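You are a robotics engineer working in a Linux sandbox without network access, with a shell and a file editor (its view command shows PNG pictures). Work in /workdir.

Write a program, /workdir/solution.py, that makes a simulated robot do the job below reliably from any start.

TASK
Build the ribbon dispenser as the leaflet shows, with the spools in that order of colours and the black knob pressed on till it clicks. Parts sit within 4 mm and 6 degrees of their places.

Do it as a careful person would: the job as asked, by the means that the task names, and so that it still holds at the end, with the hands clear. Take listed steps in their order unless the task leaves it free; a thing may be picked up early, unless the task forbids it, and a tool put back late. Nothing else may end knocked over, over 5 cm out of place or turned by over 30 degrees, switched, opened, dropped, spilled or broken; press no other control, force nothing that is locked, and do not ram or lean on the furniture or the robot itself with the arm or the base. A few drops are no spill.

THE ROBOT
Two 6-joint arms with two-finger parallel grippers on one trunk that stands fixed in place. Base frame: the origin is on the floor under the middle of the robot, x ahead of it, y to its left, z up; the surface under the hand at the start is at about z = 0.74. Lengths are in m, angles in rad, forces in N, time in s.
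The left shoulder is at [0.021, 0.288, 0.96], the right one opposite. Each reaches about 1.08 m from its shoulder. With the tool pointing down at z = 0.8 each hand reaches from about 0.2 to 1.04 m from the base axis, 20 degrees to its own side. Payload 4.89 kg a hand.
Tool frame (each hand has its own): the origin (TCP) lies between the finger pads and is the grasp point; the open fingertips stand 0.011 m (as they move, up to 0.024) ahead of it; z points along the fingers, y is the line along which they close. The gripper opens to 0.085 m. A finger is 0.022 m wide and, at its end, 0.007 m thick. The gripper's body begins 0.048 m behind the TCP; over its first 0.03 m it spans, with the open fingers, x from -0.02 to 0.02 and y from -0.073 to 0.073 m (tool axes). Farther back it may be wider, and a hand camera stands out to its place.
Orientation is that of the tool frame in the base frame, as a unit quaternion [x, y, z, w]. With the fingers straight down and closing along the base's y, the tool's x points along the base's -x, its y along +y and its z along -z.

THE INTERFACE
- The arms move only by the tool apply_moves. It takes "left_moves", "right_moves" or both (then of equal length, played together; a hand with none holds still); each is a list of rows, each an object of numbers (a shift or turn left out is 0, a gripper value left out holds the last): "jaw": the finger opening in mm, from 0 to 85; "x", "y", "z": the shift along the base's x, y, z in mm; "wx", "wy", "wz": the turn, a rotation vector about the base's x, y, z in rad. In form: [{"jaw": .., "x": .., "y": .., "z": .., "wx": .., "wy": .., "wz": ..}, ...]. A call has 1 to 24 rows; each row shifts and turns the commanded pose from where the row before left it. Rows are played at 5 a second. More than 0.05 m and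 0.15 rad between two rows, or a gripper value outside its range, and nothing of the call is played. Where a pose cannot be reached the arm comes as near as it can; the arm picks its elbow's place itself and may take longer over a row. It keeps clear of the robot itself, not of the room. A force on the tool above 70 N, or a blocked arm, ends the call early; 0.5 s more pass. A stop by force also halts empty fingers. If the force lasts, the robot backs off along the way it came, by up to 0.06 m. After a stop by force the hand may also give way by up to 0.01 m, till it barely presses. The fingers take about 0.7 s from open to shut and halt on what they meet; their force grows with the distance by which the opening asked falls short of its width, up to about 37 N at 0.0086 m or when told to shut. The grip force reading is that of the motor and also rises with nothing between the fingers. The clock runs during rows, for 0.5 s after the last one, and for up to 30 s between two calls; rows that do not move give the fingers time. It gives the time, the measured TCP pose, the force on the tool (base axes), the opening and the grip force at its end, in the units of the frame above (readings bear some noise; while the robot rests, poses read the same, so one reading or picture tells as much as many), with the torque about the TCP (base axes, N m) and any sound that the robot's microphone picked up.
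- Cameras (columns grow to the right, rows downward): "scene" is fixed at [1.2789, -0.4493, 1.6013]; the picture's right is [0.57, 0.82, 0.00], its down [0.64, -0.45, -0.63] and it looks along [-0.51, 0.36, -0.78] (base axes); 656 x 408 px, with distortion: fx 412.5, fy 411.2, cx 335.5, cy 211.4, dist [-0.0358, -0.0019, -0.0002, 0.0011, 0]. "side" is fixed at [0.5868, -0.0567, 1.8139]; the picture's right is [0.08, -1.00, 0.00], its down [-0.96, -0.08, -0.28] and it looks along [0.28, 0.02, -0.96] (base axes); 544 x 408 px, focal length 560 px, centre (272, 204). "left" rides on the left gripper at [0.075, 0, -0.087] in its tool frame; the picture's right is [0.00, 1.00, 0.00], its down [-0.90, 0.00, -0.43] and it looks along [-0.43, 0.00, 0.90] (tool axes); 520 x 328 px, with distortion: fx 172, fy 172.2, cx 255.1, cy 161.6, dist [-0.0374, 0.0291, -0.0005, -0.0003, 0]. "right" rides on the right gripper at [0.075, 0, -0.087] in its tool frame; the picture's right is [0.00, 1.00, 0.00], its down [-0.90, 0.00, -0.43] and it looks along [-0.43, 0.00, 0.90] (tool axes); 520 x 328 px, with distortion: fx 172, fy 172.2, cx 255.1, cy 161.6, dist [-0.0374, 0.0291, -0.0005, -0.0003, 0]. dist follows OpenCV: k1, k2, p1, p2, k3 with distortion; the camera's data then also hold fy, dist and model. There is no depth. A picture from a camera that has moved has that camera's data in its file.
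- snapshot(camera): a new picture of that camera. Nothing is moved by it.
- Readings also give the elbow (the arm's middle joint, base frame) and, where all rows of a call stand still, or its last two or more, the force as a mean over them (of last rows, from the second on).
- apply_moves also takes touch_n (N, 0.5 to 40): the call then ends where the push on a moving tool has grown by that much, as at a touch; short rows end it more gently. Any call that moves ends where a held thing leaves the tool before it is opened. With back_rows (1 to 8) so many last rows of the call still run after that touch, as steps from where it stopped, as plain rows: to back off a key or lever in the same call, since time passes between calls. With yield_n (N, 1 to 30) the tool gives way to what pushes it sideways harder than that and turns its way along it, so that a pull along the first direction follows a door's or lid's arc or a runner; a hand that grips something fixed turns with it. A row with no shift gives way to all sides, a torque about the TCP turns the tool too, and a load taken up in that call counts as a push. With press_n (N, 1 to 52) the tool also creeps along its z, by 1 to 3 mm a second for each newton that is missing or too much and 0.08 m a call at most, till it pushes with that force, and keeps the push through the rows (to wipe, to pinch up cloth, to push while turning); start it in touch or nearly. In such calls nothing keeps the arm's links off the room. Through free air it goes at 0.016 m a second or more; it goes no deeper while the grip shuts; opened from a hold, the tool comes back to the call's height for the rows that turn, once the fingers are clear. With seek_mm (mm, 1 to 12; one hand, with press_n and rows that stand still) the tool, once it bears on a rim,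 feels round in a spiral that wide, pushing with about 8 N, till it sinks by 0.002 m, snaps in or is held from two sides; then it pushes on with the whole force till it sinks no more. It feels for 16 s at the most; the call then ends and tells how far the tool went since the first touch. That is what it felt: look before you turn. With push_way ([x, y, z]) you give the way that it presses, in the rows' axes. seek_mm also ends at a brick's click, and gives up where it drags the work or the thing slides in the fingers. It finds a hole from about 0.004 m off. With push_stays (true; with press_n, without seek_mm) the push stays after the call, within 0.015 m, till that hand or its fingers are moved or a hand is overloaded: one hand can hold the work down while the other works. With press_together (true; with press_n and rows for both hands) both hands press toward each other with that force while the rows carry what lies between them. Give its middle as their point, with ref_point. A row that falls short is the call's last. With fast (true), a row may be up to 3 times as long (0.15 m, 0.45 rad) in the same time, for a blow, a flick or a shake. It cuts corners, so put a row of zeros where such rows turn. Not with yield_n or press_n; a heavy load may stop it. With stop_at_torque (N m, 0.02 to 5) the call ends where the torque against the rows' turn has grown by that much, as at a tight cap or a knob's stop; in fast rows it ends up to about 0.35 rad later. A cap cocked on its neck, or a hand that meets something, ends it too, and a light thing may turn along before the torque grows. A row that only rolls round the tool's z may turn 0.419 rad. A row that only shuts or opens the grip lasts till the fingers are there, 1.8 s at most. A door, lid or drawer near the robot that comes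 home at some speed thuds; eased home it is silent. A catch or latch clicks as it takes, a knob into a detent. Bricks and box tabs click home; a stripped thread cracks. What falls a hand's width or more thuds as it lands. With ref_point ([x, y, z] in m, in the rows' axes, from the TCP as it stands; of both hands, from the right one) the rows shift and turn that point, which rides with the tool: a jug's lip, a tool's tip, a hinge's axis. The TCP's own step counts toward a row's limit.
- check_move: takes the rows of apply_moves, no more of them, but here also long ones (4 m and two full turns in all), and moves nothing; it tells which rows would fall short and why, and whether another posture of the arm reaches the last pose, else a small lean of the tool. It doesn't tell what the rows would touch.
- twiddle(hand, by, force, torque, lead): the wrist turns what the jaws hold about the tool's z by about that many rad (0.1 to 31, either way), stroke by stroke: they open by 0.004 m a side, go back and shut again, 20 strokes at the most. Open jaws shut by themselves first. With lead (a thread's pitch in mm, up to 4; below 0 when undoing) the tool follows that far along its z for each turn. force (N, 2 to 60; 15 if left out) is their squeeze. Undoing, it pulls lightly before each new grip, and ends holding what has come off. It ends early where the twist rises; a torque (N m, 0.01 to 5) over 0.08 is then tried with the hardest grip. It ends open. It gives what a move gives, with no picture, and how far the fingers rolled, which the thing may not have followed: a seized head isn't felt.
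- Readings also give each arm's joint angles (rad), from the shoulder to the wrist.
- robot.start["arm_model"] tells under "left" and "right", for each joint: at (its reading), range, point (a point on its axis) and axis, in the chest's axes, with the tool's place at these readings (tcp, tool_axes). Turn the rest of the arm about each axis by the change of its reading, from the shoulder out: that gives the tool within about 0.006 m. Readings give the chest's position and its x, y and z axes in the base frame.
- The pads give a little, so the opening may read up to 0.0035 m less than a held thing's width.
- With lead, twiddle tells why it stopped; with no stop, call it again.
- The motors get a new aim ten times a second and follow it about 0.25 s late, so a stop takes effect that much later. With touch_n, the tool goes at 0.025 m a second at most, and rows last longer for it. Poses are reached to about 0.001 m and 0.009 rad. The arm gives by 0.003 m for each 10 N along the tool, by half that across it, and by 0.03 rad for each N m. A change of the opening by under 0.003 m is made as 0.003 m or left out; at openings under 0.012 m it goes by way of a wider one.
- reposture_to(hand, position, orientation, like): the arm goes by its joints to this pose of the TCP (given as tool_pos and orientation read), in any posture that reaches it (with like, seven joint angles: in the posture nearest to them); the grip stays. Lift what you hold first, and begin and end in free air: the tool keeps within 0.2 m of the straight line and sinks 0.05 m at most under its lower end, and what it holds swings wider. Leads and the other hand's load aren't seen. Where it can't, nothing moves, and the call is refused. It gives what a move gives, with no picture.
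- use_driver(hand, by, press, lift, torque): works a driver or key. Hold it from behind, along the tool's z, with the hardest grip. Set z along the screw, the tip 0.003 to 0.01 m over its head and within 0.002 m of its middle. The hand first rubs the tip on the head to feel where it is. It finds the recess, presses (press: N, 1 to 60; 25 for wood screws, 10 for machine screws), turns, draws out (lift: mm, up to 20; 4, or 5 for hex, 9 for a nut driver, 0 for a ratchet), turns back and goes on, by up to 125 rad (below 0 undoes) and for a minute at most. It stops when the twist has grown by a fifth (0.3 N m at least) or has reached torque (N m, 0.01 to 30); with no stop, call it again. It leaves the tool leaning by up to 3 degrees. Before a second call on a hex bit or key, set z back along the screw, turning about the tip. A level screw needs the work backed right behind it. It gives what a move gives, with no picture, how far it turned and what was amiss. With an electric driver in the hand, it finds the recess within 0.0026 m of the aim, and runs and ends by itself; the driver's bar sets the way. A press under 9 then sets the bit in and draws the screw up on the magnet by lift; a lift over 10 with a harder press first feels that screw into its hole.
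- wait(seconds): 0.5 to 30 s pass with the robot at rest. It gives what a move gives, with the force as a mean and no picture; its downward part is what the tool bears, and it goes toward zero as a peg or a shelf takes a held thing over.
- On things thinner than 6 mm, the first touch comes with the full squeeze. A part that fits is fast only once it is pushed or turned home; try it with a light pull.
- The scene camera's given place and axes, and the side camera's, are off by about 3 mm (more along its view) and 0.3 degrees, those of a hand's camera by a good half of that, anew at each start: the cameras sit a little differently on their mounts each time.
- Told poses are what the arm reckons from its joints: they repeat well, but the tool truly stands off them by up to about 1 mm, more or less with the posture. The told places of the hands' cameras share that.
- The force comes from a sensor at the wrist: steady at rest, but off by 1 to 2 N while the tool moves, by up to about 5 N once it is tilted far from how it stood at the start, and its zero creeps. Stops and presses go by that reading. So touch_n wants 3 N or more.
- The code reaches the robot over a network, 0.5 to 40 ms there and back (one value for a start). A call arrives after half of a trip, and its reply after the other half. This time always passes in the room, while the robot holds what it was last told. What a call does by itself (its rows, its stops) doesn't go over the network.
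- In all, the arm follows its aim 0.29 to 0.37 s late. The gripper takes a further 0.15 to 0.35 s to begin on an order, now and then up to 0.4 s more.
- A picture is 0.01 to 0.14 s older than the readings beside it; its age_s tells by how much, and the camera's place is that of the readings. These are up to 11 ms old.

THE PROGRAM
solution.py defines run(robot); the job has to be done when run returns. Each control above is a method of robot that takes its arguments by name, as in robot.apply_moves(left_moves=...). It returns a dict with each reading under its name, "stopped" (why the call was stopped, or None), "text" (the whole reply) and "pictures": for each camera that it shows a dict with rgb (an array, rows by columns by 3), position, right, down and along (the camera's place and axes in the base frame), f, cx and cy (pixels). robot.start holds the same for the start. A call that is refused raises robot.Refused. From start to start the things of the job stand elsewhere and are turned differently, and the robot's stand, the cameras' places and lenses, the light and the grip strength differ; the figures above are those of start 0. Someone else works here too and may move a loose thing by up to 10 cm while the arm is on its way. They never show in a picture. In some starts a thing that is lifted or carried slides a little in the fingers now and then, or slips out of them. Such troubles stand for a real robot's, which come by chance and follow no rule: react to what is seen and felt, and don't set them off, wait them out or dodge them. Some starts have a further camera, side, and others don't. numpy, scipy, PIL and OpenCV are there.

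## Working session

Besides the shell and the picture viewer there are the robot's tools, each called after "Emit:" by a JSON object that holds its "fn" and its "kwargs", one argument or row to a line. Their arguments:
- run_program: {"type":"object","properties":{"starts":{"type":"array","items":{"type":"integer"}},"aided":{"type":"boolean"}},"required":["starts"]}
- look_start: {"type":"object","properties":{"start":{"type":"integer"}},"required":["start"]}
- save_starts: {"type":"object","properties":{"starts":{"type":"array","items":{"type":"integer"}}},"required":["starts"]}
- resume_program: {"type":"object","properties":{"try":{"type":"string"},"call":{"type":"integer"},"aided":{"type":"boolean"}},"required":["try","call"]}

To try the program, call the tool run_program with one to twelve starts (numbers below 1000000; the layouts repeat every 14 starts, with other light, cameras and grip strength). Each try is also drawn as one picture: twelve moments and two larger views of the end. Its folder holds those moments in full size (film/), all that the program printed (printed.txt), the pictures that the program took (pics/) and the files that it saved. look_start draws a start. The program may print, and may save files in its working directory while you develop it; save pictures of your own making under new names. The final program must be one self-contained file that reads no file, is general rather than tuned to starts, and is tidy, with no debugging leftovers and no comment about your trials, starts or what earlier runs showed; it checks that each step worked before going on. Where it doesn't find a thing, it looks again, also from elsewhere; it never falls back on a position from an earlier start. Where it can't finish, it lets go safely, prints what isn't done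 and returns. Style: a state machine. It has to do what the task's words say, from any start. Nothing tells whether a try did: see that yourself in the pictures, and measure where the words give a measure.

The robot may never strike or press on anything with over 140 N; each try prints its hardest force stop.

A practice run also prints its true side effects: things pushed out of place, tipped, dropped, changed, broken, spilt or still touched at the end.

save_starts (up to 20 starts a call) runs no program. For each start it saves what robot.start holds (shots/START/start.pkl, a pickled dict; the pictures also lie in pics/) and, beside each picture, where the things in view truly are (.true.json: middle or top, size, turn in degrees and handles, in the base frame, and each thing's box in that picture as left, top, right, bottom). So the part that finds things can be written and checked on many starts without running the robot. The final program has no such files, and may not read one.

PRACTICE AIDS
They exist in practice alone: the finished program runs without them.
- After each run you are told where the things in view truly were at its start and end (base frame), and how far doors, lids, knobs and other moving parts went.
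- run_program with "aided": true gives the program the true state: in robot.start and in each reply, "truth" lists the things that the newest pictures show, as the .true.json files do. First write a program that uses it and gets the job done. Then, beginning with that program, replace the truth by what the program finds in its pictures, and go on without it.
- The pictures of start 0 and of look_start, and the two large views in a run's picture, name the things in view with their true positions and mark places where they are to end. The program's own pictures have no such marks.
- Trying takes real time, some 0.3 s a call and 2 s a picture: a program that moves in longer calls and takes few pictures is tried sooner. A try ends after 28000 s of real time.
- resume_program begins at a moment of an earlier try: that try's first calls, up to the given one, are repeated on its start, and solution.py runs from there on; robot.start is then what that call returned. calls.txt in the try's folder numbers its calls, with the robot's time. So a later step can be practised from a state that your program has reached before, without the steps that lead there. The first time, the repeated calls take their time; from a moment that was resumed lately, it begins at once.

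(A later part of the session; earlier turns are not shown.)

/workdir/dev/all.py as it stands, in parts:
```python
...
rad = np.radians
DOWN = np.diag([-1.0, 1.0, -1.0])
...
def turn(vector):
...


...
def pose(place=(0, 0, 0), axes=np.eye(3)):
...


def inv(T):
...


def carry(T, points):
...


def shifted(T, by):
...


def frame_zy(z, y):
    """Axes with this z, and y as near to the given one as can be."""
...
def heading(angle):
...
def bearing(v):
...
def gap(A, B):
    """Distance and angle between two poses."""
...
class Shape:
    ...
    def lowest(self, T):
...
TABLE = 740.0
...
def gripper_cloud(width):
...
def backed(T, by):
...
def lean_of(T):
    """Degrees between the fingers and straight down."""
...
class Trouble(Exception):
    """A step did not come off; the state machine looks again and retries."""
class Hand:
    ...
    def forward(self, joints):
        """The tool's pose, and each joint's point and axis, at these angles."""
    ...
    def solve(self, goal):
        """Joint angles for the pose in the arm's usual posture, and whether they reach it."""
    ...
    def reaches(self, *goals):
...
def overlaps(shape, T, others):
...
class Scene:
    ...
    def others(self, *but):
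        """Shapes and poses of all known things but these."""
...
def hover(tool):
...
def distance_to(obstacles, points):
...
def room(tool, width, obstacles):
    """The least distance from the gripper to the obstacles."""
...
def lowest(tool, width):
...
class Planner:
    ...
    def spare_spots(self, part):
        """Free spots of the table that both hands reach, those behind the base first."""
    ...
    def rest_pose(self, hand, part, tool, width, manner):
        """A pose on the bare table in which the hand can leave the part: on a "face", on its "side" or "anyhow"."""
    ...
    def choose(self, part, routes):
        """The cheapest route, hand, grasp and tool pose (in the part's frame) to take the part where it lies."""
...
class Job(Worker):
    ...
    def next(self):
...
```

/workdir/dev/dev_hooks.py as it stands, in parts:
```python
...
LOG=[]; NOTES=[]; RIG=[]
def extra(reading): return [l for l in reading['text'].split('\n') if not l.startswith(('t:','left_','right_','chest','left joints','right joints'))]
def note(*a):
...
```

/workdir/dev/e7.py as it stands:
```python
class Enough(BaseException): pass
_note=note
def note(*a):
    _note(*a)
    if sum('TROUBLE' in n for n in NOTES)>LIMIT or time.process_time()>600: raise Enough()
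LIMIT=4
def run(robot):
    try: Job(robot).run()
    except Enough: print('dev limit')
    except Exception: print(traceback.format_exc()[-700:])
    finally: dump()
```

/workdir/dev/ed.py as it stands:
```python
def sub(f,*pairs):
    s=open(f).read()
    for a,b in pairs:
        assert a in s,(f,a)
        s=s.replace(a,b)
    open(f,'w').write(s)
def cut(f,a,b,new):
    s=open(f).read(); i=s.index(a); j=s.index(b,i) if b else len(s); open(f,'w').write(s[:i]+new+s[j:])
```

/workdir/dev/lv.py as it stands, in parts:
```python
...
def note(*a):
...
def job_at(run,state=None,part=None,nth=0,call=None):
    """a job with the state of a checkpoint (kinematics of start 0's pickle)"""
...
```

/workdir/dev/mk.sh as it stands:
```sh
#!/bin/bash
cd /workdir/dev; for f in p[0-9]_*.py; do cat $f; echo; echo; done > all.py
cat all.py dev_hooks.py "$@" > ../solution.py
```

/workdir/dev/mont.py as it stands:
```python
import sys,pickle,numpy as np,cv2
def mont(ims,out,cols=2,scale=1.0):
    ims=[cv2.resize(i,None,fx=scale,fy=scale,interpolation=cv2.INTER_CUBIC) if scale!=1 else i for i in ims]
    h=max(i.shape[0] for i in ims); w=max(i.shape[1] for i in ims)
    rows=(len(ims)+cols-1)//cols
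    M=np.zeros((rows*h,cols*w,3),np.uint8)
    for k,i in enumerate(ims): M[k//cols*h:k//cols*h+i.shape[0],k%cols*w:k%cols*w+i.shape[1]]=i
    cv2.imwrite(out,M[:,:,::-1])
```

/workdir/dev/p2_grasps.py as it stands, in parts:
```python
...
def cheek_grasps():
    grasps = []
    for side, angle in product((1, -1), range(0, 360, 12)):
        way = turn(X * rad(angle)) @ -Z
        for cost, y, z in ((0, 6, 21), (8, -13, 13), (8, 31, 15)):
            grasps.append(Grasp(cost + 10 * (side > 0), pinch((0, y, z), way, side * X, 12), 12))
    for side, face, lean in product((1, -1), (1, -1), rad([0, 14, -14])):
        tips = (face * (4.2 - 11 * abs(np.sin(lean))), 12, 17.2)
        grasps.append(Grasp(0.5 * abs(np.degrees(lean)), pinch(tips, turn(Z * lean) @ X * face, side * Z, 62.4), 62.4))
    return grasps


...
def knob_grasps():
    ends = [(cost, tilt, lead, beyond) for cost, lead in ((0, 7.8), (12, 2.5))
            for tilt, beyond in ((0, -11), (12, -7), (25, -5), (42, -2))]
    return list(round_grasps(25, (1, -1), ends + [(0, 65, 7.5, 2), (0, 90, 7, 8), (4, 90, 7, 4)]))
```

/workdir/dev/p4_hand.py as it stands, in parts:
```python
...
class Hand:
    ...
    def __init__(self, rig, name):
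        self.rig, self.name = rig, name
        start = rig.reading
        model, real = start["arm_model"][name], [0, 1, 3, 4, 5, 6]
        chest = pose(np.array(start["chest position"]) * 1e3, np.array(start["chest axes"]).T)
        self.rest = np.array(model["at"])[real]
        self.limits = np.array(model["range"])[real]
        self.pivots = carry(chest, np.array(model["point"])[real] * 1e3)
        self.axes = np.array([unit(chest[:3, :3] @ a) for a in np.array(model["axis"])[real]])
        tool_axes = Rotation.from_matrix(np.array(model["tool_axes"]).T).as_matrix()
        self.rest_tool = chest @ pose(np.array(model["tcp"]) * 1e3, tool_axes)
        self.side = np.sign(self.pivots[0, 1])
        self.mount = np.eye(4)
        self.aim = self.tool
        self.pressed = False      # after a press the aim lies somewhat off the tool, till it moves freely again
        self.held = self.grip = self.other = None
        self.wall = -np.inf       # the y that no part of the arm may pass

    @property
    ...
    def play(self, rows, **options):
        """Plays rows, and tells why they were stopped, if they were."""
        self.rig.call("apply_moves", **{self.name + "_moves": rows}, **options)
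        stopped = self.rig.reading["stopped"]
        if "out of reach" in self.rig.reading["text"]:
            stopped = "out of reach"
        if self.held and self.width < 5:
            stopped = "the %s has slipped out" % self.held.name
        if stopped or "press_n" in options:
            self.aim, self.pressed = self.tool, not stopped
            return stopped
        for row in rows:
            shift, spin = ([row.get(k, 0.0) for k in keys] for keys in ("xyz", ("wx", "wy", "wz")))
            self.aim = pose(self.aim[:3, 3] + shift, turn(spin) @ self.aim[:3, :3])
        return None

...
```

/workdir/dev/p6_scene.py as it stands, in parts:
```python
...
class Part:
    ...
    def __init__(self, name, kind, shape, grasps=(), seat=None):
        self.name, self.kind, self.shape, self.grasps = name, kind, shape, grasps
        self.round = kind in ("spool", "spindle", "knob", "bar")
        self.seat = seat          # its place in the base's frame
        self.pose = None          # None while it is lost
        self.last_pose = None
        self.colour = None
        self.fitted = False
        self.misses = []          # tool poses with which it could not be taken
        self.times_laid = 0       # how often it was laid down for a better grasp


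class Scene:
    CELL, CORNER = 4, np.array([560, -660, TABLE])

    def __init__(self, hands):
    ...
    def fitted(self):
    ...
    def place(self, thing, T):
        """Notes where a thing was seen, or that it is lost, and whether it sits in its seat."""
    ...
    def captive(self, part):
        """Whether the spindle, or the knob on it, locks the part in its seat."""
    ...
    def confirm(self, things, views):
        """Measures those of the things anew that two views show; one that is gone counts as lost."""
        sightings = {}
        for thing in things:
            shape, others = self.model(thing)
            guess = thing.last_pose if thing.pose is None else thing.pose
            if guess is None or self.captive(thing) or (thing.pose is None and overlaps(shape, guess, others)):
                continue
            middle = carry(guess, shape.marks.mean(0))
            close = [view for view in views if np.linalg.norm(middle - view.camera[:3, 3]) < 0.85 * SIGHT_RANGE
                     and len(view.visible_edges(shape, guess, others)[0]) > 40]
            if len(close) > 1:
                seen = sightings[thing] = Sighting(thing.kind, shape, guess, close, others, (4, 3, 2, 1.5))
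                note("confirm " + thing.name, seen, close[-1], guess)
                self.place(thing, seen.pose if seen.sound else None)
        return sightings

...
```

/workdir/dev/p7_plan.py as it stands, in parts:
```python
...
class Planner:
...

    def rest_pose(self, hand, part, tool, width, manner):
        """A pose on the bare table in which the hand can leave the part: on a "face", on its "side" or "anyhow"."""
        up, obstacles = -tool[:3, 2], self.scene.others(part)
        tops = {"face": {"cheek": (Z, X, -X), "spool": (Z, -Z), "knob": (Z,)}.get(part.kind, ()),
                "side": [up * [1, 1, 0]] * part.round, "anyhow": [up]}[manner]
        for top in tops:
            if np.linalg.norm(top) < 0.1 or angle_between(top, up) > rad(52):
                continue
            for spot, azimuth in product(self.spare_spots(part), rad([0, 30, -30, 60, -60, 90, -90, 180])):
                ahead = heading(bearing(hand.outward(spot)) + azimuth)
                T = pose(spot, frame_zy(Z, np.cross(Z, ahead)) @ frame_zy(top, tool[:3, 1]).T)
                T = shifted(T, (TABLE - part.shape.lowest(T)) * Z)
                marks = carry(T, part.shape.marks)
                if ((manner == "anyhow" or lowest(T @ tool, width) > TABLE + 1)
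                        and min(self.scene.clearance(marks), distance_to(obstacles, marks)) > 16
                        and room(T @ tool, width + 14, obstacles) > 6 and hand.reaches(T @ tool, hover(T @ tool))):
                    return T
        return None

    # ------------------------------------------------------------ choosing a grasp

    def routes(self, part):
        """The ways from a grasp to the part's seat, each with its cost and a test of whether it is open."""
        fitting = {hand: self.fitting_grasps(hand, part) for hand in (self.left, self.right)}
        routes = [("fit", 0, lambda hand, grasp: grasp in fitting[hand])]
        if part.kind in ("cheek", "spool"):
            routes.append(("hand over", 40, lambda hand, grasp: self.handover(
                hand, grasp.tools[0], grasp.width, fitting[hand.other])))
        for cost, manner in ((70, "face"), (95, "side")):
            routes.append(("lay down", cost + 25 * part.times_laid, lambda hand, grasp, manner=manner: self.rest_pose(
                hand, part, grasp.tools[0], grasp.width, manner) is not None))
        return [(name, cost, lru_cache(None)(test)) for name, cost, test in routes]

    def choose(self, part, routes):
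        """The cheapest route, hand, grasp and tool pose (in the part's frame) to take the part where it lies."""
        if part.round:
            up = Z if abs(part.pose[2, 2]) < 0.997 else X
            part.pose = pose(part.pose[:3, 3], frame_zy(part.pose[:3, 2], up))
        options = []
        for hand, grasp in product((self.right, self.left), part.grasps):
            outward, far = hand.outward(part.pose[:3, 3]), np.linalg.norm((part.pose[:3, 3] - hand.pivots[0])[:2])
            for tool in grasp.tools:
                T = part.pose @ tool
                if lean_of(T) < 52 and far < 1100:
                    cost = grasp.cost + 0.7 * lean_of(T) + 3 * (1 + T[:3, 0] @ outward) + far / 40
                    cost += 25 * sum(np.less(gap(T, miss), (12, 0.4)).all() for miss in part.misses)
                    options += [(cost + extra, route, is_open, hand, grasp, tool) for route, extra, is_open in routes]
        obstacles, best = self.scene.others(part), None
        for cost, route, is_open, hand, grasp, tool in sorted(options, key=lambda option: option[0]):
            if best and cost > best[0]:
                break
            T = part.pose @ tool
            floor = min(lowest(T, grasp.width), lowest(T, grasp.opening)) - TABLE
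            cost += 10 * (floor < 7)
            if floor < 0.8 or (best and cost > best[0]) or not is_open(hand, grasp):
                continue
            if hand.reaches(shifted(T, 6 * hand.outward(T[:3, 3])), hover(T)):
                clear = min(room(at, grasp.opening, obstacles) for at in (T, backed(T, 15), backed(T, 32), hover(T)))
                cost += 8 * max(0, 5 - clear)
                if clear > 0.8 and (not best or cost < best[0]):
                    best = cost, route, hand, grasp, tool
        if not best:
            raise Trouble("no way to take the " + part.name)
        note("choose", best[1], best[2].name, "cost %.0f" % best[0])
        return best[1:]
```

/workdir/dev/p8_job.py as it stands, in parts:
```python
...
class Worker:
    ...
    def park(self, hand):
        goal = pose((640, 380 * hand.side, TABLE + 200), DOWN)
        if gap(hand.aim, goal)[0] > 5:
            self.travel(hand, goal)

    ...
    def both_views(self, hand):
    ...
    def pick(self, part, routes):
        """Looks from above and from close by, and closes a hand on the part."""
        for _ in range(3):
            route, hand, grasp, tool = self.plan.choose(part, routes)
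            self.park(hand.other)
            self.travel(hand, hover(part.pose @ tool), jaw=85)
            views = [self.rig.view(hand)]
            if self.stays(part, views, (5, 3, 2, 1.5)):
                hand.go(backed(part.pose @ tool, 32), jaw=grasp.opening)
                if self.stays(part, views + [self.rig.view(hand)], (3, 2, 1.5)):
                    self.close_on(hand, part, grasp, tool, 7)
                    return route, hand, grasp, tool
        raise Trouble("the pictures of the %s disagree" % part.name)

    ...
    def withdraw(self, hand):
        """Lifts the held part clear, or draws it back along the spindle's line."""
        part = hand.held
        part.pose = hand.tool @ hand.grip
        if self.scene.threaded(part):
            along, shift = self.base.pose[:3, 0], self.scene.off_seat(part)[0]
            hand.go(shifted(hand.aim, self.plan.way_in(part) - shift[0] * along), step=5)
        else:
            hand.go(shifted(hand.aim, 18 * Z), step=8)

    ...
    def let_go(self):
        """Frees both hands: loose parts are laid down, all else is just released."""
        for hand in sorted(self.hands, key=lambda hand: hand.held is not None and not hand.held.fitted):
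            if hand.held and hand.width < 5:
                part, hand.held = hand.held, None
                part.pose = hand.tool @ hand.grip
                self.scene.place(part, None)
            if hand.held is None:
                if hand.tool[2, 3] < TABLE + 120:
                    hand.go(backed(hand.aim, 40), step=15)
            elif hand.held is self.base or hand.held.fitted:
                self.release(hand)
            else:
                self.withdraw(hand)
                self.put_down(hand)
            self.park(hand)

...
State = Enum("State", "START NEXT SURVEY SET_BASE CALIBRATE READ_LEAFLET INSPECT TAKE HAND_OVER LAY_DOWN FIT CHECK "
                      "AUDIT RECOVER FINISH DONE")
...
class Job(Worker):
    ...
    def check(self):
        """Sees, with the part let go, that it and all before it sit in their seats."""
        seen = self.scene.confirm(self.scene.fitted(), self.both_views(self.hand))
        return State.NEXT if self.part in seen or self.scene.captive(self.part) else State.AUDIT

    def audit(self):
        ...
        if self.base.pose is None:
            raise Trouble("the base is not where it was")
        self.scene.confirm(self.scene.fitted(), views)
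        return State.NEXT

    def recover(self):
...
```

```bash
cd /workdir/runs; grep -h " wall " 01[23]*/notes.txt | awk '{printf "%s ",$3}'; echo; grep -v "settle" 013_start27/notes.txt | awk -F/ '$1>405 && $1<460' | cut -c1-200; grep "confirm right cheek" 013_start27/notes.txt | head -5; grep -h "confirm .* cheek" 013*/notes.txt | awk '{print $5,$6}' | sort | head -30 | tr '\n' ';'
```

```text
-576.0 -576.0 -632.0 -626.0 -576.0 -580.0 -580.0 -584.0 -630.0 -680.0 -576.0 -632.0 -676.0 -626.0 -576.0 -580.0 -584.0 -628.0 -584.0 -678.0 
409/73 base s0.92 w0.81 n750 at [766.4 -68.6 759.8] v84 d [0.4 0.1 0.1] [ 0.   0.  -0.2]
409/73 base s0.76 w0.68 n1160 at [767.2 -69.5 757.7] v85 d [ 0.8 -1.  -2.1] [-0.3  0.3  0.1]
409/73 held spool 3 s0.93 w0.81 t0.7 n458 at [782.8 -69.7 848.5] v85 d [ 0.1 -1.   1.9] [ 0.3 -0.  -0.3]
413/74 base s0.85 w0.77 n834 at [766.2 -68.6 760.5] v86 d [-0.2  0.   0.7] [-0.   0.   0.1]
413/74 base s0.75 w0.63 n1006 at [767.2 -69.4 757.9] v87 d [ 1.  -0.9 -2.6] [-0.3  0.2  0. ]
413/74 held spool 3 s0.89 w0.83 t0.8 n329 at [783.5 -68.5 801.7] v87 d [-0.   0.2  0.2] [-0.1 -0.  -0.3]
416/74 over [ 0.   0.3 15.3] [-1.2 -0.   5.8]
418/74 push 8 -0.0 [ 0. -0. -0.] [-0.2  0.3  1.7]
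421/74 == CHECK spool 3 #280
421/74 base s0.83 w0.74 n1354 at [766.1 -68.6 760. ] v88 d [-0.1 -0.  -0.5] [-0.1 -0.3  0.1]
421/75 base s0.75 w0.66 n1216 at [767.9 -69.8 757.1] v89 d [ 1.8 -1.2 -2.8] [-0.2  0.3 -0. ]
421/75 confirm left cheek s0.79 w0.77 t1.0 n214 at [768.7   1.5 760.3] v89 d [ 0.  -0.3  0.3] [-0.1  0.1  0.5]
421/75 confirm right cheek s0.81 w0.29 t1.0 n278 at [ 764.5 -139.2  761.2] v89 d [-0.5 -0.3  1.2] [-0.4 -0.1 -0.4]
421/75 confirm spool 1 s0.71 w0.63 t0.9 n298 at [783.9 -17.5 785.9] v89 d [-0.2 -0.9 -0.7] [-1.5  0.   0.4]
421/75 confirm spool 2 s0.83 w0.69 t0.8 n374 at [783.1 -41.6 786.1] v89 d [-0.2  1.3 -0.6] [ 1.3  0.  -0.5]
421/75 confirm spool 3 s0.83 w0.72 t0.8 n454 at [782.2 -68.5 785.8] v89 d [-0.4  0.6 -0.8] [0.2 0.  0.3]
421/75 == NEXT spool 3 #282
421/75 == INSPECT right cheek #282
434/86 TROUBLE the right cheek is not where it was
434/86 == RECOVER right cheek #289
448/86 == SURVEY right cheek #290
138/55 confirm right cheek s0.83 w0.74 t1.0 n503 at [ 845.1 -325.6  759.6] v31 d [-0.3 -0.4 -0.2] [ 0.5  0.3 -0.2]
188/59 confirm right cheek s0.92 w0.86 t1.0 n562 at [ 845.1 -325.7  759.4] v42 d [ 0.  -0.  -0.1] [-0.1  0.4 -0.1]
240/63 confirm right cheek s0.86 w0.73 t1.0 n321 at [ 765.4 -138.9  760.9] v50 d [ 0.1 -0.2  0.5] [-0.3 -0.7 -0.3]
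301/67 confirm right cheek s0.81 w0.78 t1.0 n240 at [ 765.3 -138.9  760.6] v63 d [0.4 0.  0.7] [-0.1 -0.4  0.1]
363/70 confirm right cheek s0.73 w0.67 t1.0 n267 at [ 765.1 -139.3  760.2] v76 d [ 0.2 -0.2  0.5] [-0.3  0.  -0.1]
s0.28 w0.13;s0.31 w0.01;s0.32 w0.08;s0.32 w0.16;s0.47 w0.08;s0.54 w0.11;s0.61 w0.51;s0.62 w0.54;s0.63 w0.55;s0.65 w0.47;s0.66 w0.48;s0.66 w0.56;s0.67 w0.59;s0.68 w0.56;s0.68 w0.58;s0.69 w0.65;s0.71 w0.60;s0.72 w0.59;s0.73 w0.67;s0.74 w0.58;s0.74 w0.63;s0.74 w0.64;s0.74 w0.67;s0.75 w0.60;s0.75 w0.68;s0.75 w0.70;s0.76 w0.59;s0.76 w0.62;s0.76 w0.62;s0.76 w0.65;
```

```bash
cd /workdir/dev; cat > t5.py <<'E'
from lv import *
job=job_at('013_start22','TAKE',10,nth=2); s=job.scene; p=job.plan; k=s.knob
print(k.pose.round(2)); print(s.base.pose[:3,3], s.leaflet.pose[:3,3], bearing(s.leaflet.pose[:3,0]))
print('spare',[x[:2].round() for x in p.spare_spots(k)])
routes=p.routes(k)
up = Z if abs(k.pose[2, 2]) < 0.997 else X
k.pose = pose(k.pose[:3, 3], frame_zy(k.pose[:3, 2], up))
obs=s.others(k)
for hand in job.hands:
  for gi,g in enumerate(k.grasps):
    ok=[t for t in g.tools if lean_of(k.pose@t)<52 and min(lowest(k.pose@t,g.width),lowest(k.pose@t,g.opening))-TABLE>0.8]
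    if not ok: continue
    r=[t for t in ok if hand.reaches(k.pose@t,hover(k.pose@t))]
    c=[t for t in r if min(room(at,g.opening,obs) for at in (k.pose@t,backed(k.pose@t,15),backed(k.pose@t,32),hover(k.pose@t)))>0.8]
    print(hand.name,gi,'lean %.0f'%lean_of(k.pose@ok[0]),len(ok),len(r),len(c),[bool(o(hand,g)) for n,cst,o in routes])
E
./py t5.py
```

```text
[[ -1.   -0.    0.  910.9]
 [ -0.    1.    0.   -3.6]
 [ -0.    0.   -1.  749.4]
 [  0.    0.    0.    1. ]]
[764.6   1.6 759.1] [1005.2   67.4  742.6] -1.7216718098877528
spare [array([876.,  28.]), array([877., -22.]), array([876.,  53.]), array([877., -47.]), array([901.,  53.]), array([902., -47.]), array([926.,  53.]), array([927., -47.])]
left 0 lean 1 24 0 0 [False, False, False]
left 1 lean 12 24 5 5 [False, False, False]
left 2 lean 12 24 7 7 [False, False, False]
left 3 lean 25 24 7 7 [False, False, False]
left 4 lean 25 24 9 4 [False, False, False]
left 5 lean 42 24 8 8 [False, False, False]
left 6 lean 42 24 10 4 [False, False, False]
left 7 lean 1 24 0 0 [False, False, False]
left 8 lean 12 24 4 4 [False, False, False]
left 9 lean 12 24 6 6 [False, False, False]
left 10 lean 25 24 7 7 [False, False, False]
left 11 lean 25 24 9 4 [False, False, False]
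left 12 lean 42 24 8 8 [False, False, False]
left 13 lean 42 24 10 4 [False, False, False]
right 0 lean 1 24 0 0 [False, False, False]
right 1 lean 12 24 5 5 [False, False, False]
right 2 lean 12 24 7 7 [False, False, False]
right 3 lean 25 24 8 8 [False, False, False]
right 4 lean 25 24 10 5 [False, False, False]
right 5 lean 42 24 8 8 [False, False, False]
right 6 lean 42 24 10 4 [False, False, False]
right 7 lean 1 24 0 0 [False, False, False]
right 8 lean 12 24 5 5 [False, False, False]
right 9 lean 12 24 7 7 [False, False, False]
right 10 lean 25 24 8 8 [False, False, False]
right 11 lean 25 24 10 5 [False, False, False]
right 12 lean 42 24 8 8 [False, False, False]
right 13 lean 42 24 10 4 [False, False, False]
```

```bash
cd /workdir/dev; cat > t6.py <<'E'
from lv import *
import time,sys
kind=sys.argv[1]; N=int(sys.argv[2]); rng=np.random.default_rng(int(sys.argv[3]) if len(sys.argv)>3 else 0)
ix=dict(cheek=3,spool=6,spindle=9,knob=10,bar=11)[kind]
runs=['013_start22','013_start14','013_start17','013_start19','013_start26','013_start25']
res=Counter()
for n in range(N):
    run=runs[n%len(runs)]
    job=job_at(run,'TAKE',ix); s=job.scene; p=job.plan; k=s.things[ix]; k.misses=[]; k.times_laid=0
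    ups=dict(cheek=[X,-X,Y,-Y],spool=[Z,X],knob=[Z,-Z,X],spindle=[turn(Y*rad(88))@Z],bar=[X])[kind]
    u=n//len(runs)%len(ups); up=ups[u]
    while True:
        T=pose((rng.uniform(670,960),rng.uniform(-420,300),0),turn(Z*rng.uniform(0,6.28))@frame_zy(up,Y if abs(up[1])<.9 else Z).T)
        if kind=='spindle' and k.shape.lowest(T)<-14: T=T@pose(axes=turn(Y*rad(0)))
        T=shifted(T,(TABLE-k.shape.lowest(T))*Z)
        pts=carry(T,np.vstack([c for _,c in k.shape.solids]+[k.shape.marks]))
        if distance_to(s.others(k),pts)>3: break
    k.pose=T; seq=[]; t0=time.process_time(); d0=distance_to(s.others(k),pts)
    try:
        for step in range(6):
            route,hand,g,tool=p.choose(k,p.routes(k))
            seq.append(route[:3]+hand.name[0])
            if route!='lay down': break
            k.times_laid+=1
            rest=next(T for T in (p.rest_pose(hand,k,tool,g.width,m) for m in('face','side','anyhow')) if T is not None)
            k.pose=rest
        else: seq.append('LOOP')
    except Trouble as e: seq.append('NOWAY')
    res[u,seq[-1] if seq[-1] in('LOOP','NOWAY') else len(seq)]+=1
    if seq[-1] in('LOOP','NOWAY') or len(seq)>3: print(run[4:],u,T[:3,3],'base',s.base.pose[:2,3],'gap %.0f'%d0,seq,'%.1fs'%(time.process_time()-t0))
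print(kind,sorted(res.items(),key=str))
E
./py - <<'E'
from ed import *
sub('p2_grasps.py',("""for cost, lead in ((0, 7.8), (12, 2.5))
            for tilt, beyond in ((0, -11), (12, -7), (25, -5), (42, -2))]""","""for cost, lead in ((0, 7.8), (12, 2.5))
            for tilt, beyond in ((0, -11), (12, -7), (25, -5), (45, -5.5))]"""))
E
./mk.sh e7.py; (time ./py t6.py knob 54) > /tmp/k.txt 2>&1 & (time ./py t6.py cheek 48) > /tmp/c.txt 2>&1; wait; cat /tmp/k.txt /tmp/c.txt
```

```text
knob [((0, 1), 17), ((0, 2), 1), ((1, 2), 17), ((1, 3), 1), ((2, 1), 9), ((2, 2), 9)]

real	1m40.291s
user	1m39.014s
sys	0m0.391s
start26 0 [954.4  73.6 746. ] base [764.7 -10. ] gap 8 ['NOWAY'] 7.1s
start14 2 [945.2 -88.8 782.8] base [765.3 -30.3] gap 78 ['NOWAY'] 6.7s
start17 2 [790.3 108.8 782.8] base [765.6 -99.1] gap 7 ['NOWAY'] 3.8s
start19 2 [ 940.3 -337.2  782.8] base [764.7   7.5] gap 99 ['NOWAY'] 3.7s
start17 3 [889.8 -50.8 783. ] base [765.6 -99.1] gap 55 ['NOWAY'] 3.8s
start17 1 [864.3  94.5 746. ] base [765.6 -99.1] gap 8 ['NOWAY'] 5.6s
start19 1 [ 835.7 -415.4  746. ] base [764.7   7.5] gap 99 ['NOWAY'] 4.3s
start26 1 [953.7   4.7 746. ] base [764.7 -10. ] gap 17 ['NOWAY'] 7.2s
start17 2 [ 865.4 -191.   782.8] base [765.6 -99.1] gap 28 ['NOWAY'] 2.2s
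start22 3 [809.6 165.7 783. ] base [764.8  -0.4] gap 6 ['NOWAY'] 4.9s
start19 3 [958.3 142.5 783. ] base [764.7   7.5] gap 36 ['NOWAY'] 6.1s
start26 3 [875.4 148.2 783. ] base [764.7 -10. ] gap 95 ['NOWAY'] 3.8s
cheek [((0, 'NOWAY'), 1), ((0, 1), 11), ((1, 'NOWAY'), 3), ((1, 1), 9), ((2, 'NOWAY'), 4), ((2, 2), 8), ((3, 'NOWAY'), 4), ((3, 2), 8)]

real	2m11.958s
user	2m10.555s
sys	0m0.344s
```

```bash
cd /workdir/dev; cat > t5.py <<'E'
from lv import *
for run,xy,up in (('013_start19',(835.7,-415.4),-X),('013_start26',(953.7,4.7),-X),('013_start17',(700,-300),X)):
  job=job_at(run,'TAKE',3); s=job.scene; p=job.plan; k=s.cheeks[1]
  routes=p.routes(k); obs=s.others(k)
  print(run,job.right.wall)
  for yaw in range(0,360,60):
    k.pose=pose((*xy,746),turn(Z*rad(yaw))@frame_zy(up,Y).T); out=[]
    for hand in job.hands:
      for gi,g in enumerate(k.grasps):
        T=k.pose@g.tools[0]
        if lean_of(T)<52 and min(lowest(T,g.width),lowest(T,g.opening))-TABLE>0.8:
            r=hand.reaches(T,hover(T)); c=min(room(at,g.opening,obs) for at in (T,backed(T,15),backed(T,32),hover(T)))
            if r: out.append('%s%d c%.0f %s'%(hand.name[0],gi-180,c,''.join(str(int(bool(o(hand,g)))) for n,cst,o in routes)))
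    print('  ',yaw,out)
E
./py t5.py
```

```text
013_start19 -576.0
   0 ['r0 c82 0110', 'r2 c27 0110', 'r6 c99 0100', 'r8 c27 0100']
   60 ['r0 c32 0110', 'r2 c24 0110', 'r6 c32 0100', 'r8 c24 0100']
   120 ['r0 c10 0110', 'r1 c7 0100', 'r6 c9 0100', 'r7 c7 0110']
   180 ['r1 c99 0100', 'r7 c50 0110']
   240 ['r1 c48 0100', 'r7 c48 0110']
   300 ['r2 c29 0110', 'r8 c29 0100']
013_start26 -584.0
   0 []
   60 ['l2 c33 0110', 'l8 c33 0100']
   120 ['r2 c41 0110']
   180 []
   240 []
   300 []
013_start17 -676.0
   0 ['l4 c3 0100', 'l10 c3 0110', 'r3 c2 0110', 'r4 c3 0110', 'r5 c3 0110', 'r9 c2 0110', 'r10 c3 0110', 'r11 c3 0110']
   60 ['l10 c20 0110', 'r3 c18 0110', 'r4 c20 0110', 'r5 c15 0110', 'r9 c18 0110', 'r10 c20 0110', 'r11 c15 0110']
   120 ['r3 c4 0110', 'r4 c1 0110', 'r5 c6 0110', 'r9 c4 0110', 'r10 c1 0110', 'r11 c6 0110']
   180 ['r3 c3 0110', 'r4 c3 0110', 'r5 c3 0110', 'r9 c3 0110', 'r10 c3 0110', 'r11 c3 0110']
   240 ['l5 c-4 0110', 'r3 c-5 0110', 'r4 c-6 0110', 'r5 c-4 0110', 'r9 c-5 0110', 'r10 c-6 0110', 'r11 c-4 0110']
   300 ['r3 c2 0110', 'r4 c-2 0110', 'r5 c6 0110', 'r9 c2 0110', 'r10 c-2 0110', 'r11 c6 0110']
```

```bash
cd /workdir/dev; cat > t5.py <<'E'
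from lv import *
from scipy.spatial.distance import cdist
job=job_at('013_start25','TAKE',10); rng=np.random.default_rng(0)
def pts(h,T):
    j,ok=h.solve(T); _,P,_=h.forward(j); P=np.vstack([P,T[:3,3]-T[:3,2]*100])
    return np.vstack([a+s*(b-a) for a,b in zip(P,P[1:]) for s in np.linspace(0,1,8)]), carry(T,gripper_cloud(85))[::12]
for h in job.hands:
  print(h.name, h.forward(h.solve(pose((470,440*h.side,970),DOWN))[0])[1].round())
  G=[]
  while len(G)<150:
    T=pose((rng.uniform(620,900),-h.side*rng.uniform(100,400),rng.uniform(760,920)),turn(heading(rng.uniform(0,6.28))*rad(rng.uniform(0,52)))@turn(Z*rng.uniform(0,6.28))@DOWN)
    if h.reaches(T): G.append(pts(h,T))
  for park in ((640,380,940),(470,440,970),(420,440,970),(400,420,1000)):
    T=pose((park[0],-h.side*park[1],park[2]),DOWN); a,b=pts(h.other,T)
    d=[min(cdist(a,A).min()-110,cdist(a,B).min()-55,cdist(b,A).min()-55,cdist(b,B).min()) for A,B in G]
    print(park,h.other.reaches(T),np.percentile(d,[0,5,25]))
E
./py t5.py
```

```text
left [[  60.  420.  960.]
 [ 111.  292.  960.]
 [   1.  389. 1380.]
 [ 330.  521. 1212.]
 [ 377.  403. 1212.]
 [ 470.  440. 1112.]]
(640, 380, 940) True [-32.4 -12.8  31.6]
(470, 440, 970) True [  6.4  59.2 141.2]
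(420, 440, 970) True [ 37.7  95.1 180.8]
(400, 420, 1000) True [ 37.2  88.3 180.2]
right [[  60. -420.  960.]
 [ 111. -292.  960.]
 [   1. -389. 1380.]
 [ 330. -521. 1212.]
 [ 377. -403. 1212.]
 [ 470. -440. 1112.]]
(640, 380, 940) True [-48.7  -7.3  42.4]
(470, 440, 970) True [ -1.2  69.8 162.6]
(420, 440, 970) True [ 17.5  90.4 188.9]
(400, 420, 1000) True [ 29.   93.2 194.4]
```

View /workdir/runs/013_start25/film/09_691s.png

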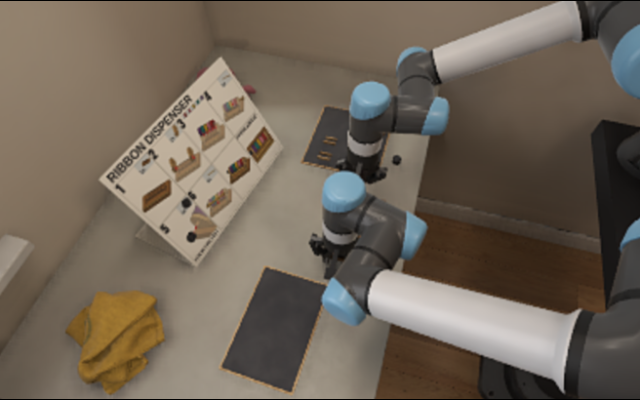

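```bash
cd /workdir/dev; ./py - <<'E'
from ed import *
sub('p8_job.py',("goal = pose((640, 380 * hand.side, TABLE + 200), DOWN)","goal = pose((410, 390 * hand.side, TABLE + 260), DOWN)"),
("""        seen = self.scene.confirm(self.scene.fitted(), self.both_views(self.hand))
        return State.NEXT if self.part in seen or self.scene.captive(self.part) else State.AUDIT
""","""        fitted = self.scene.fitted()
        seen = self.scene.confirm(fitted, self.both_views(self.hand))
        settled = fitted == self.scene.fitted() and (self.part in seen or self.scene.captive(self.part))
        return State.NEXT if settled else State.AUDIT
"""),
("""        self.scene.confirm(self.scene.fitted(), views)
        return State.NEXT
""","""        self.scene.confirm([part for part in self.scene.parts if part.fitted or part.pose is None], views)
        return State.NEXT
"""),
("""            if hand.held and hand.width < 5:
                part, hand.held = hand.held, None
                part.pose = hand.tool @ hand.grip
                self.scene.place(part, None)
            if hand.held is None:
""","""            if hand.slipped:
                part, hand.held, hand.slipped = hand.held, None, False
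                part.pose = hand.tool @ hand.grip
                self.scene.place(part, None)
            if hand.held is None:
"""))
sub('p4_hand.py',("""        if self.held and self.width < 5:
            stopped = "the %s has slipped out" % self.held.name
""","""        if self.held and (self.width < 5 or "left the tool" in (stopped or "")):
            stopped, self.slipped = "the %s has slipped out" % self.held.name, True
"""),("""        self.held = self.grip = self.other = None
""","""        self.held = self.grip = self.other = None
        self.slipped = False
"""))
sub('p6_scene.py',("""            if guess is None or self.captive(thing) or (thing.pose is None and overlaps(shape, guess, others)):
""","""            twins = [(twin.shape, twin.pose) for twin in self.parts if twin.kind == thing.kind and twin.pose is not None]
            if guess is None or self.captive(thing) or (thing.pose is None and overlaps(shape, guess, twins)):
"""))
sub('p2_grasps.py',("rad([0, 14, -14])","rad([0, 14, -14, 27, -27])"))
sub('dev_hooks.py',("if not l.startswith(('t:',","if not l.startswith(('t:','stops so far',"),("l[:150]","l[:200]"))
E
grep -h "left the tool" /workdir/runs/01*/notes.txt | cut -c1-200; grep -h -A3 "left the tool" /workdir/runs/013_start2[05]/notes.txt | cut -c1-160;  ./mk.sh e7.py; (time ./py t6.py spool 36) > /tmp/k.txt 2>&1 & (time ./py t6.py spindle 36; ./py t6.py bar 36) > /tmp/c.txt 2>&1; wait; cat /tmp/k.txt /tmp/c.txt
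```

```text
564/53    ! ['heard: thud', 'stopped in row 10 (right hand): the held thing left the tool; the commanded pose is now the measured one']
607/59    ! ['heard: thud', 'stopped in row 6 (right hand): the held thing left the tool; the commanded pose is now the measured one']
581/3    ! ['heard: thud', 'stopped in row 10 (right hand): the held thing left the tool; the commanded pose is now the measured one']
624/9    ! ['stopped in row 6 (right hand): the held thing left the tool; the commanded pose is now the measured one']
239/66    ! ['heard: thud', 'stopped in row 13 (left hand): the held thing left the tool; the commanded pose is now the measured one']
242/66 TROUBLE left hand: stopped in row 13 (left hand): the held thing left the tool; the commanded pose is now the measured one
720/126    ! ['heard: thud', 'stopped in row 7 (left hand): the held thing left the tool; the commanded pose is now the measured one']
446/90    ! ['stopped in row 13 (left hand): the held thing left the tool; the commanded pose is now the measured one']
450/90 TROUBLE left hand: stopped in row 13 (left hand): the held thing left the tool; the commanded pose is now the measured one
239/66    ! ['heard: thud', 'stopped in row 13 (left hand): the held thing left the tool; the commanded pose is now the measured one']
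242/66 TROUBLE left hand: stopped in row 13 (left hand): the held thing left the tool; the commanded pose is now the measured one
242/66 == RECOVER spool 1 #153
244/66 TROUBLE left hand: the spool 1 has slipped out
244/66 == RECOVER spool 1 #154
--
446/90    ! ['stopped in row 13 (left hand): the held thing left the tool; the commanded pose is now the measured one']
450/90 TROUBLE left hand: stopped in row 13 (left hand): the held thing left the tool; the commanded pose is now the measured one
450/90 == RECOVER spool 4 #311
451/90 TROUBLE left hand: the spool 4 has slipped out
451/90 == RECOVER spool 4 #312
spool [((0, 1), 18), ((1, 1), 18)]

real	0m29.398s
user	0m27.373s
sys	0m0.269s
start22 0 [945.2 -88.8 749.3] base [764.5   0.7] gap 24 ['NOWAY'] 5.4s
start19 0 [920.5 286.5 749.3] base [764.6   8.9] gap 56 ['layl', 'layl', 'layl', 'layl', 'layl', 'layl', 'LOOP'] 7.9s
start22 0 [902.5 244.9 749.3] base [764.5   0.7] gap 86 ['layl', 'layl', 'layl', 'layl', 'layl', 'layl', 'LOOP'] 9.2s
start22 0 [789.7 169.  749.3] base [764.5   0.7] gap 6 ['layl', 'layl', 'layl', 'layl', 'layl', 'layl', 'LOOP'] 12.8s
spindle [((0, 'LOOP'), 3), ((0, 'NOWAY'), 1), ((0, 1), 25), ((0, 2), 6), ((0, 3), 1)]

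real	1m4.521s
user	1m1.323s
sys	0m0.228s
Traceback (most recent call last):
  File "/workdir/dev/t6.py", line 9, in <module>
    job=job_at(run,'TAKE',ix); s=job.scene; p=job.plan; k=s.things[ix]; k.misses=[]; k.times_laid=0
  File "/workdir/dev/lv.py", line 55, in job_at
    c=[c for c in pickle.load(open('/workdir/runs/%s/ckpt.pkl'%run,'rb')) if state in(None,c['state']) and part in(None,c['part']) and call in(None,c['call'])][nth]
      ~~~~~~~~~~~~~~~~~~~~~~~~~~~~~~~~~~~~~~~~~~~~~~~~~~~~~~~~~~~~~~~~~~~~~~~~~~~~~~~~~~~~~~~~~~~~~~~~~~~~~~~~~~~~~~~~~~~~~~~~~~~~~~~~~~~~~~~~~~~~~~~~~~~~~~~~~^^^^^
IndexError: list index out of range
```

```bash
cd /workdir/dev; ./py - <<'E'
from ed import *
sub('p7_plan.py',('''    def rest_pose(self, hand, part, tool, width, manner):
        """A pose on the bare table in which''','''    def rest_poses(self, hand, part, tool, width, manner):
        """Poses on the bare table in which'''),
('''hand.reaches(T @ tool, hover(T @ tool))):
                    return T
        return None
''','''hand.reaches(T @ tool, hover(T @ tool))):
                    yield T

    def rest_for(self, hand):
        """Where to lay the held part: if that can be, so that it can go to its seat from there."""
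        part, tool, first = hand.held, inv(hand.grip), None
        direct = [route for route in self.routes(part) if route[0] != "lay down"]
        for manner in ("face", "side", "anyhow"):
            for part.pose in islice(self.rest_poses(hand, part, tool, hand.width, manner), 10):
                rest, first = part.pose, part.pose if first is None else first
                if self.choose(part, direct):
                    return rest
            if first is not None:
                break
        return first
'''),
('''lambda hand, grasp, manner=manner: self.rest_pose(
                hand, part, grasp.tools[0], grasp.width, manner) is not None))''','''lambda hand, grasp, manner=manner: any(
                True for _ in self.rest_poses(hand, part, grasp.tools[0], grasp.width, manner))))'''),
('''        if not best:
            raise Trouble("no way to take the " + part.name)
        note("choose", best[1], best[2].name, "cost %.0f" % best[0])
        return best[1:]''','''        return best and best[1:]'''),
('''to take the part where it lies."""''','''to take the part where it lies, if any."""'''))
sub('p8_job.py',('''            route, hand, grasp, tool = self.plan.choose(part, routes)
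''','''            choice = self.plan.choose(part, routes)
            if not choice:
                raise Trouble("no way to take the " + part.name)
            route, hand, grasp, tool = choice
            note("choose", route, hand.name)
'''),
('''        part = hand.held
        rests = (self.plan.rest_pose(hand, part, inv(hand.grip), hand.width, manner) for manner in ("face", "side", "anyhow"))
        rest = next((T for T in rests if T is not None), None)
''','''        part, rest = hand.held, self.plan.rest_for(hand)
'''))
s=open('t6.py').read()
s=s.replace("route,hand,g,tool=p.choose(k,p.routes(k))","c=p.choose(k,p.routes(k))\n            if not c: raise Trouble()\n            route,hand,g,tool=c")
s=s.replace("rest=next(T for T in (p.rest_pose(hand,k,tool,g.width,m) for m in('face','side','anyhow')) if T is not None)","job.rig.reading[hand.name+'_grip_width']=g.width/1e3; hand.held=k; hand.grip=inv(tool); rest=p.rest_for(hand); hand.held=None")
s=s.replace("'013_start22','013_start14'","'013_start16','013_start14'")
open('t6.py','w').write(s)
E
grep -n "def others" -A10 p6_scene.py
```

```text
38:    def others(self, *but):
39-        """Shapes and poses of all known things but these."""
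40-        for part in self.parts:
41-            if part.fitted:
42-                part.pose = None if self.base.pose is None else self.base.pose @ part.seat
43-        for hand in self.hands:
44-            if hand.held:
45-                hand.held.pose = hand.tool @ hand.grip
46-        return [(thing.shape, thing.pose) for thing in self.things if thing.pose is not None and thing not in but]
47-
48-    def to_do(self):
```

```bash
cd /workdir/dev; ./py - <<'E'
from ed import *
sub('p7_plan.py',('''            for part.pose in islice(self.rest_poses(hand, part, tool, hand.width, manner), 10):
                rest, first = part.pose, part.pose if first is None else first
                if self.choose(part, direct):
                    return rest
            if first is not None:
                break
        return first
''','''            rests = list(islice(self.rest_poses(hand, part, inv(hand.grip), hand.width, manner), 10))
            if rests:
                return next((T for T in rests if self.choose(part, part.squared(T), direct)), rests[0])
        return None
'''),('''        part, tool, first = hand.held, inv(hand.grip), None
''','''        part = hand.held
'''))
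cut('p7_plan.py','    def choose(self','        obstacles, best = self.scene.others(part), None','''    def choose(self, part, lying, routes):
        """The cheapest route, hand, grasp and tool pose (in the part's frame), if any, to take the part lying so."""
        options = []
        for hand, grasp in product((self.right, self.left), part.grasps):
            outward, far = hand.outward(lying[:3, 3]), np.linalg.norm((lying[:3, 3] - hand.pivots[0])[:2])
            for tool in grasp.tools:
                T = lying @ tool
                if lean_of(T) < 52 and far < 1100:
                    cost = grasp.cost + 0.7 * lean_of(T) + 3 * (1 + T[:3, 0] @ outward) + far / 40
                    cost += 25 * sum(np.less(gap(T, miss), (12, 0.4)).all() for miss in part.misses)
                    options += [(cost + extra, route, is_open, hand, grasp, tool) for route, extra, is_open in routes]
''')
sub('p7_plan.py',('''            T = part.pose @ tool
            floor =''','''            T = lying @ tool
            floor ='''))
sub('p8_job.py',('''            choice = self.plan.choose(part, routes)
''','''            part.pose = part.squared(part.pose)
            choice = self.plan.choose(part, part.pose, routes)
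'''))
sub('p6_scene.py',('''        self.times_laid = 0       # how often it was laid down for a better grasp
''','''        self.times_laid = 0       # how often it was laid down for a better grasp

    def squared(self, T):
        """The same pose, but a round part's rolled about its axis so that some grasps come from straight above."""
        return pose(T[:3, 3], frame_zy(T[:3, 2], Z if abs(T[2, 2]) < 0.997 else X)) if self.round else T
'''))
s=open('t6.py').read()
s=s.replace("c=p.choose(k,p.routes(k))","k.pose=k.squared(k.pose); c=p.choose(k,k.pose,p.routes(k))")
open('t6.py','w').write(s)
E
./mk.sh e7.py; (time ./py t6.py knob 36; ./py t6.py cheek 24) > /tmp/k.txt 2>&1 & (time ./py t6.py spindle 48; ./py t6.py bar 36) > /tmp/c.txt 2>&1; wait; cat /tmp/k.txt /tmp/c.txt | cut -c1-200
```

```text
start16 2 [ 842.3 -176.7  752.4] base [804.  -47.5] gap 21 ['NOWAY'] 31.4s
knob [((0, 1), 11), ((0, 2), 1), ((1, 2), 12), ((2, 'NOWAY'), 1), ((2, 1), 6), ((2, 2), 5)]

real	1m47.133s
user	1m44.455s
sys	0m0.299s
start17 2 [790.3 108.8 782.8] base [765.6 -99.1] gap 7 ['NOWAY'] 3.3s
start19 2 [ 940.3 -337.2  782.8] base [764.7   7.5] gap 99 ['NOWAY'] 3.3s
start17 3 [889.8 -50.8 783. ] base [765.6 -99.1] gap 55 ['NOWAY'] 3.5s
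cheek [((0, 1), 5), ((0, 2), 1), ((1, 1), 6), ((2, 'NOWAY'), 2), ((2, 2), 4), ((3, 'NOWAY'), 1), ((3, 2), 5)]
start16 0 [954.4  73.6 749.3] base [804.1 -47.8] gap 8 ['NOWAY'] 7.7s
start16 0 [797.7 267.3 749.3] base [804.1 -47.8] gap 99 ['NOWAY'] 7.3s
start14 0 [945.2 -88.8 749.3] base [764.4 -29.3] gap 75 ['NOWAY'] 5.7s
start19 0 [842.2 190.8 749.3] base [764.6   8.9] gap 8 ['layl', 'layl', 'layl', 'layl', 'layl', 'layl', 'LOOP'] 11.5s
start16 0 [ 859.3 -222.8  749.3] base [804.1 -47.8] gap 7 ['layr', 'layr', 'layr', 'layr', 'layr', 'layr', 'LOOP'] 22.5s
start16 0 [925.2 164.9 749.3] base [804.1 -47.8] gap 46 ['NOWAY'] 6.5s
spindle [((0, 'LOOP'), 2), ((0, 'NOWAY'), 4), ((0, 1), 32), ((0, 2), 8), ((0, 3), 2)]

real	1m39.085s
user	1m36.092s
sys	0m0.337s
start16 0 [954.4  73.6 748.4] base [804.4 -50.9] gap 13 ['NOWAY'] 6.9s
start19 0 [945.2 -88.8 748.4] base [764.8   7.6] gap 66 ['NOWAY'] 5.9s
start17 0 [904.8 -16.5 748.4] base [ 765.2 -100.1] gap 36 ['NOWAY'] 6.8s
bar [((0, 'NOWAY'), 3), ((0, 1), 33)]
```

```bash
cd /workdir/dev; cat > t5.py <<'E'
from lv import *
for run,xy,ix in (('013_start16',(797.7,267.3),9),('013_start14',(945.2,-88.8),9),('013_start19',(842.2,190.8),9),('013_start17',(904.8,-16.5),11)):
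  job=job_at(run,'TAKE',ix); s=job.scene; p=job.plan; k=s.things[ix]
  routes=p.routes(k); obs=s.others(k)
  print(run,s.base.pose[:3,3],s.leaflet.pose[:3,3],np.degrees(bearing(s.leaflet.pose[:3,0])).round(),[tuple(x[:2].astype(int).tolist()) for x in p.spare_spots(k)])
  for yaw in range(0,360,60):
    k.pose=k.squared(pose((*xy,749.3),turn(Z*rad(yaw))@frame_zy(turn(Y*rad(88 if ix==9 else 90))@Z,Y).T)); out=[]
    for hand in job.hands:
      for gi,g in enumerate(k.grasps):
        ok=[k.pose@t for t in g.tools if lean_of(k.pose@t)<52 and min(lowest(k.pose@t,g.width),lowest(k.pose@t,g.opening))-TABLE>0.8]
        r=[T for T in ok if hand.reaches(T,hover(T))]
        c=[T for T in r if min(room(at,g.opening,obs) for at in (T,backed(T,15),backed(T,32),hover(T)))>.8]
        if r: out.append('%s%d:%d/%d/%d %s'%(hand.name[0],gi,len(ok),len(r),len(c),''.join(str(int(bool(o(hand,g)))) for n,cst,o in routes)))
    print('  ',yaw,*out,sep='|')
E
./py t5.py | cut -c1-330
```

```text
013_start16 [804.1 -47.8 759.9] [1012.     5.6  743.3] -95.0 [(915, -39), (913, -14), (940, -38), (917, -64), (938, -13), (942, -62), (912, 10), (919, -89)]
  |0|l1:1/1/1 000|l3:3/3/3 000|l5:1/1/1 001|l7:1/1/1 000|l9:1/1/1 000|r2:3/1/1 100|r3:3/1/1 101|r4:1/1/1 100|r5:1/1/1 101
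  |60|l0:1/1/1 000|l1:1/1/1 000|l2:3/3/3 000|l3:3/3/3 000|l4:1/1/1 000|l5:1/1/1 001|l6:1/1/1 000|l7:1/1/1 000|l8:1/1/1 000|l9:1/1/1 000|r4:1/1/1 100|r5:1/1/1 101
  |120|l0:1/1/1 000|l1:1/1/1 000|l2:3/3/3 000|l3:3/3/3 000|l4:1/1/1 000|l5:1/1/1 001|l6:1/1/1 000|l7:1/1/1 000|l8:1/1/1 000|l9:1/1/1 000
  |180|l0:1/1/1 000|l2:3/3/3 000|l6:1/1/1 000|l8:1/1/1 000
  |240|l0:1/1/1 000|l1:1/1/1 000|l2:3/3/3 000|l3:3/3/3 000|l4:1/1/1 000|l5:1/1/1 001|l6:1/1/1 000|l7:1/1/1 000|l8:1/1/1 000|l9:1/1/1 000
  |300|l0:1/1/1 000|l1:1/1/1 000|l2:3/3/3 000|l3:3/3/3 000|l4:1/1/1 000|l5:1/1/1 001|l6:1/1/1 000|l7:1/1/1 000|l8:1/1/1 000|l9:1/1/1 000
013_start14 [764.4 -29.3 759.1] [1059.6  -63.1  741.4] -72.0 [(876, -28), (876, -3), (901, -28), (876, -53), (901, -3), (901, -53), (876, 21), (926, -28)]
  |0|l4:1/1/1 000|l5:1/1/1 001|r1:1/1/1 101|r2:3/1/1 101|r3:3/3/3 101|r4:1/1/1 100|r5:1/1/1 101
  |60|r0:1/1/1 101|r1:1/1/1 101|r2:3/2/2 101|r3:3/2/2 101|r4:1/1/1 100|r5:1/1/1 101
  |120|r2:3/1/1 101|r3:3/1/1 101
  |180|r8:1/1/1 001
  |240
  |300|l4:1/1/1 000|l5:1/1/1 001|r2:3/1/1 101|r3:3/1/1 101
013_start19 [764.6   8.9 759.2] [1022.9   -8.2  742.4] -84.0 [(876, 7), (877, 32), (901, 6), (876, -17), (902, 31), (901, -18), (877, 57), (926, 6)]
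  |0|l1:1/1/1 001|l3:3/3/3 001|l5:1/1/1 001|l7:1/1/1 001|l9:1/1/1 001|r2:3/1/1 100|r3:3/1/1 101|r4:1/1/1 100|r5:1/1/1 101
  |60|l0:1/1/0 001|l1:1/1/0 001|l2:3/3/0 001|l3:3/3/0 001|l4:1/1/0 000|l5:1/1/0 001|l6:1/1/1 001|l7:1/1/1 001|l8:1/1/1 001|l9:1/1/1 001|r2:3/1/0 100|r3:3/1/0 101|r4:1/1/0 100|r5:1/1/0 101
  |120|l0:1/1/1 001|l1:1/1/1 001|l2:3/2/2 001|l3:3/2/2 001|l6:1/1/1 001|l7:1/1/1 001|l8:1/1/1 001|l9:1/1/1 001
  |180|l0:1/1/1 001|l2:3/2/2 001|l6:1/1/1 001|l8:1/1/1 001
  |240|l0:1/1/1 001|l1:1/1/1 001|l2:3/2/2 001|l3:3/2/2 001|l4:1/1/1 000|l5:1/1/1 001|l6:1/1/1 001|l7:1/1/1 001|l8:1/1/1 001|l9:1/1/1 001
  |300|l0:1/1/1 001|l1:1/1/1 001|l2:3/3/3 001|l3:3/3/3 001|l4:1/1/1 000|l5:1/1/1 001|l6:1/1/1 001|l7:1/1/1 001|l8:1/1/1 001|l9:1/1/1 001
013_start17 [ 765.2 -100.1  757.6] [977.7  -8.5 742.5] -95.0 [(877, -100), (877, -75), (902, -101), (876, -125), (902, -76), (901, -126), (877, -50), (876, -150)]
  |0|r4:1/1/1 101|r5:1/1/1 101
  |60|r4:1/1/1 101|r5:1/1/1 101
  |120
  |180|r10:1/1/1 101|r11:1/1/1 101
  |240|r10:1/1/1 101|r11:1/1/1 101
  |300
```

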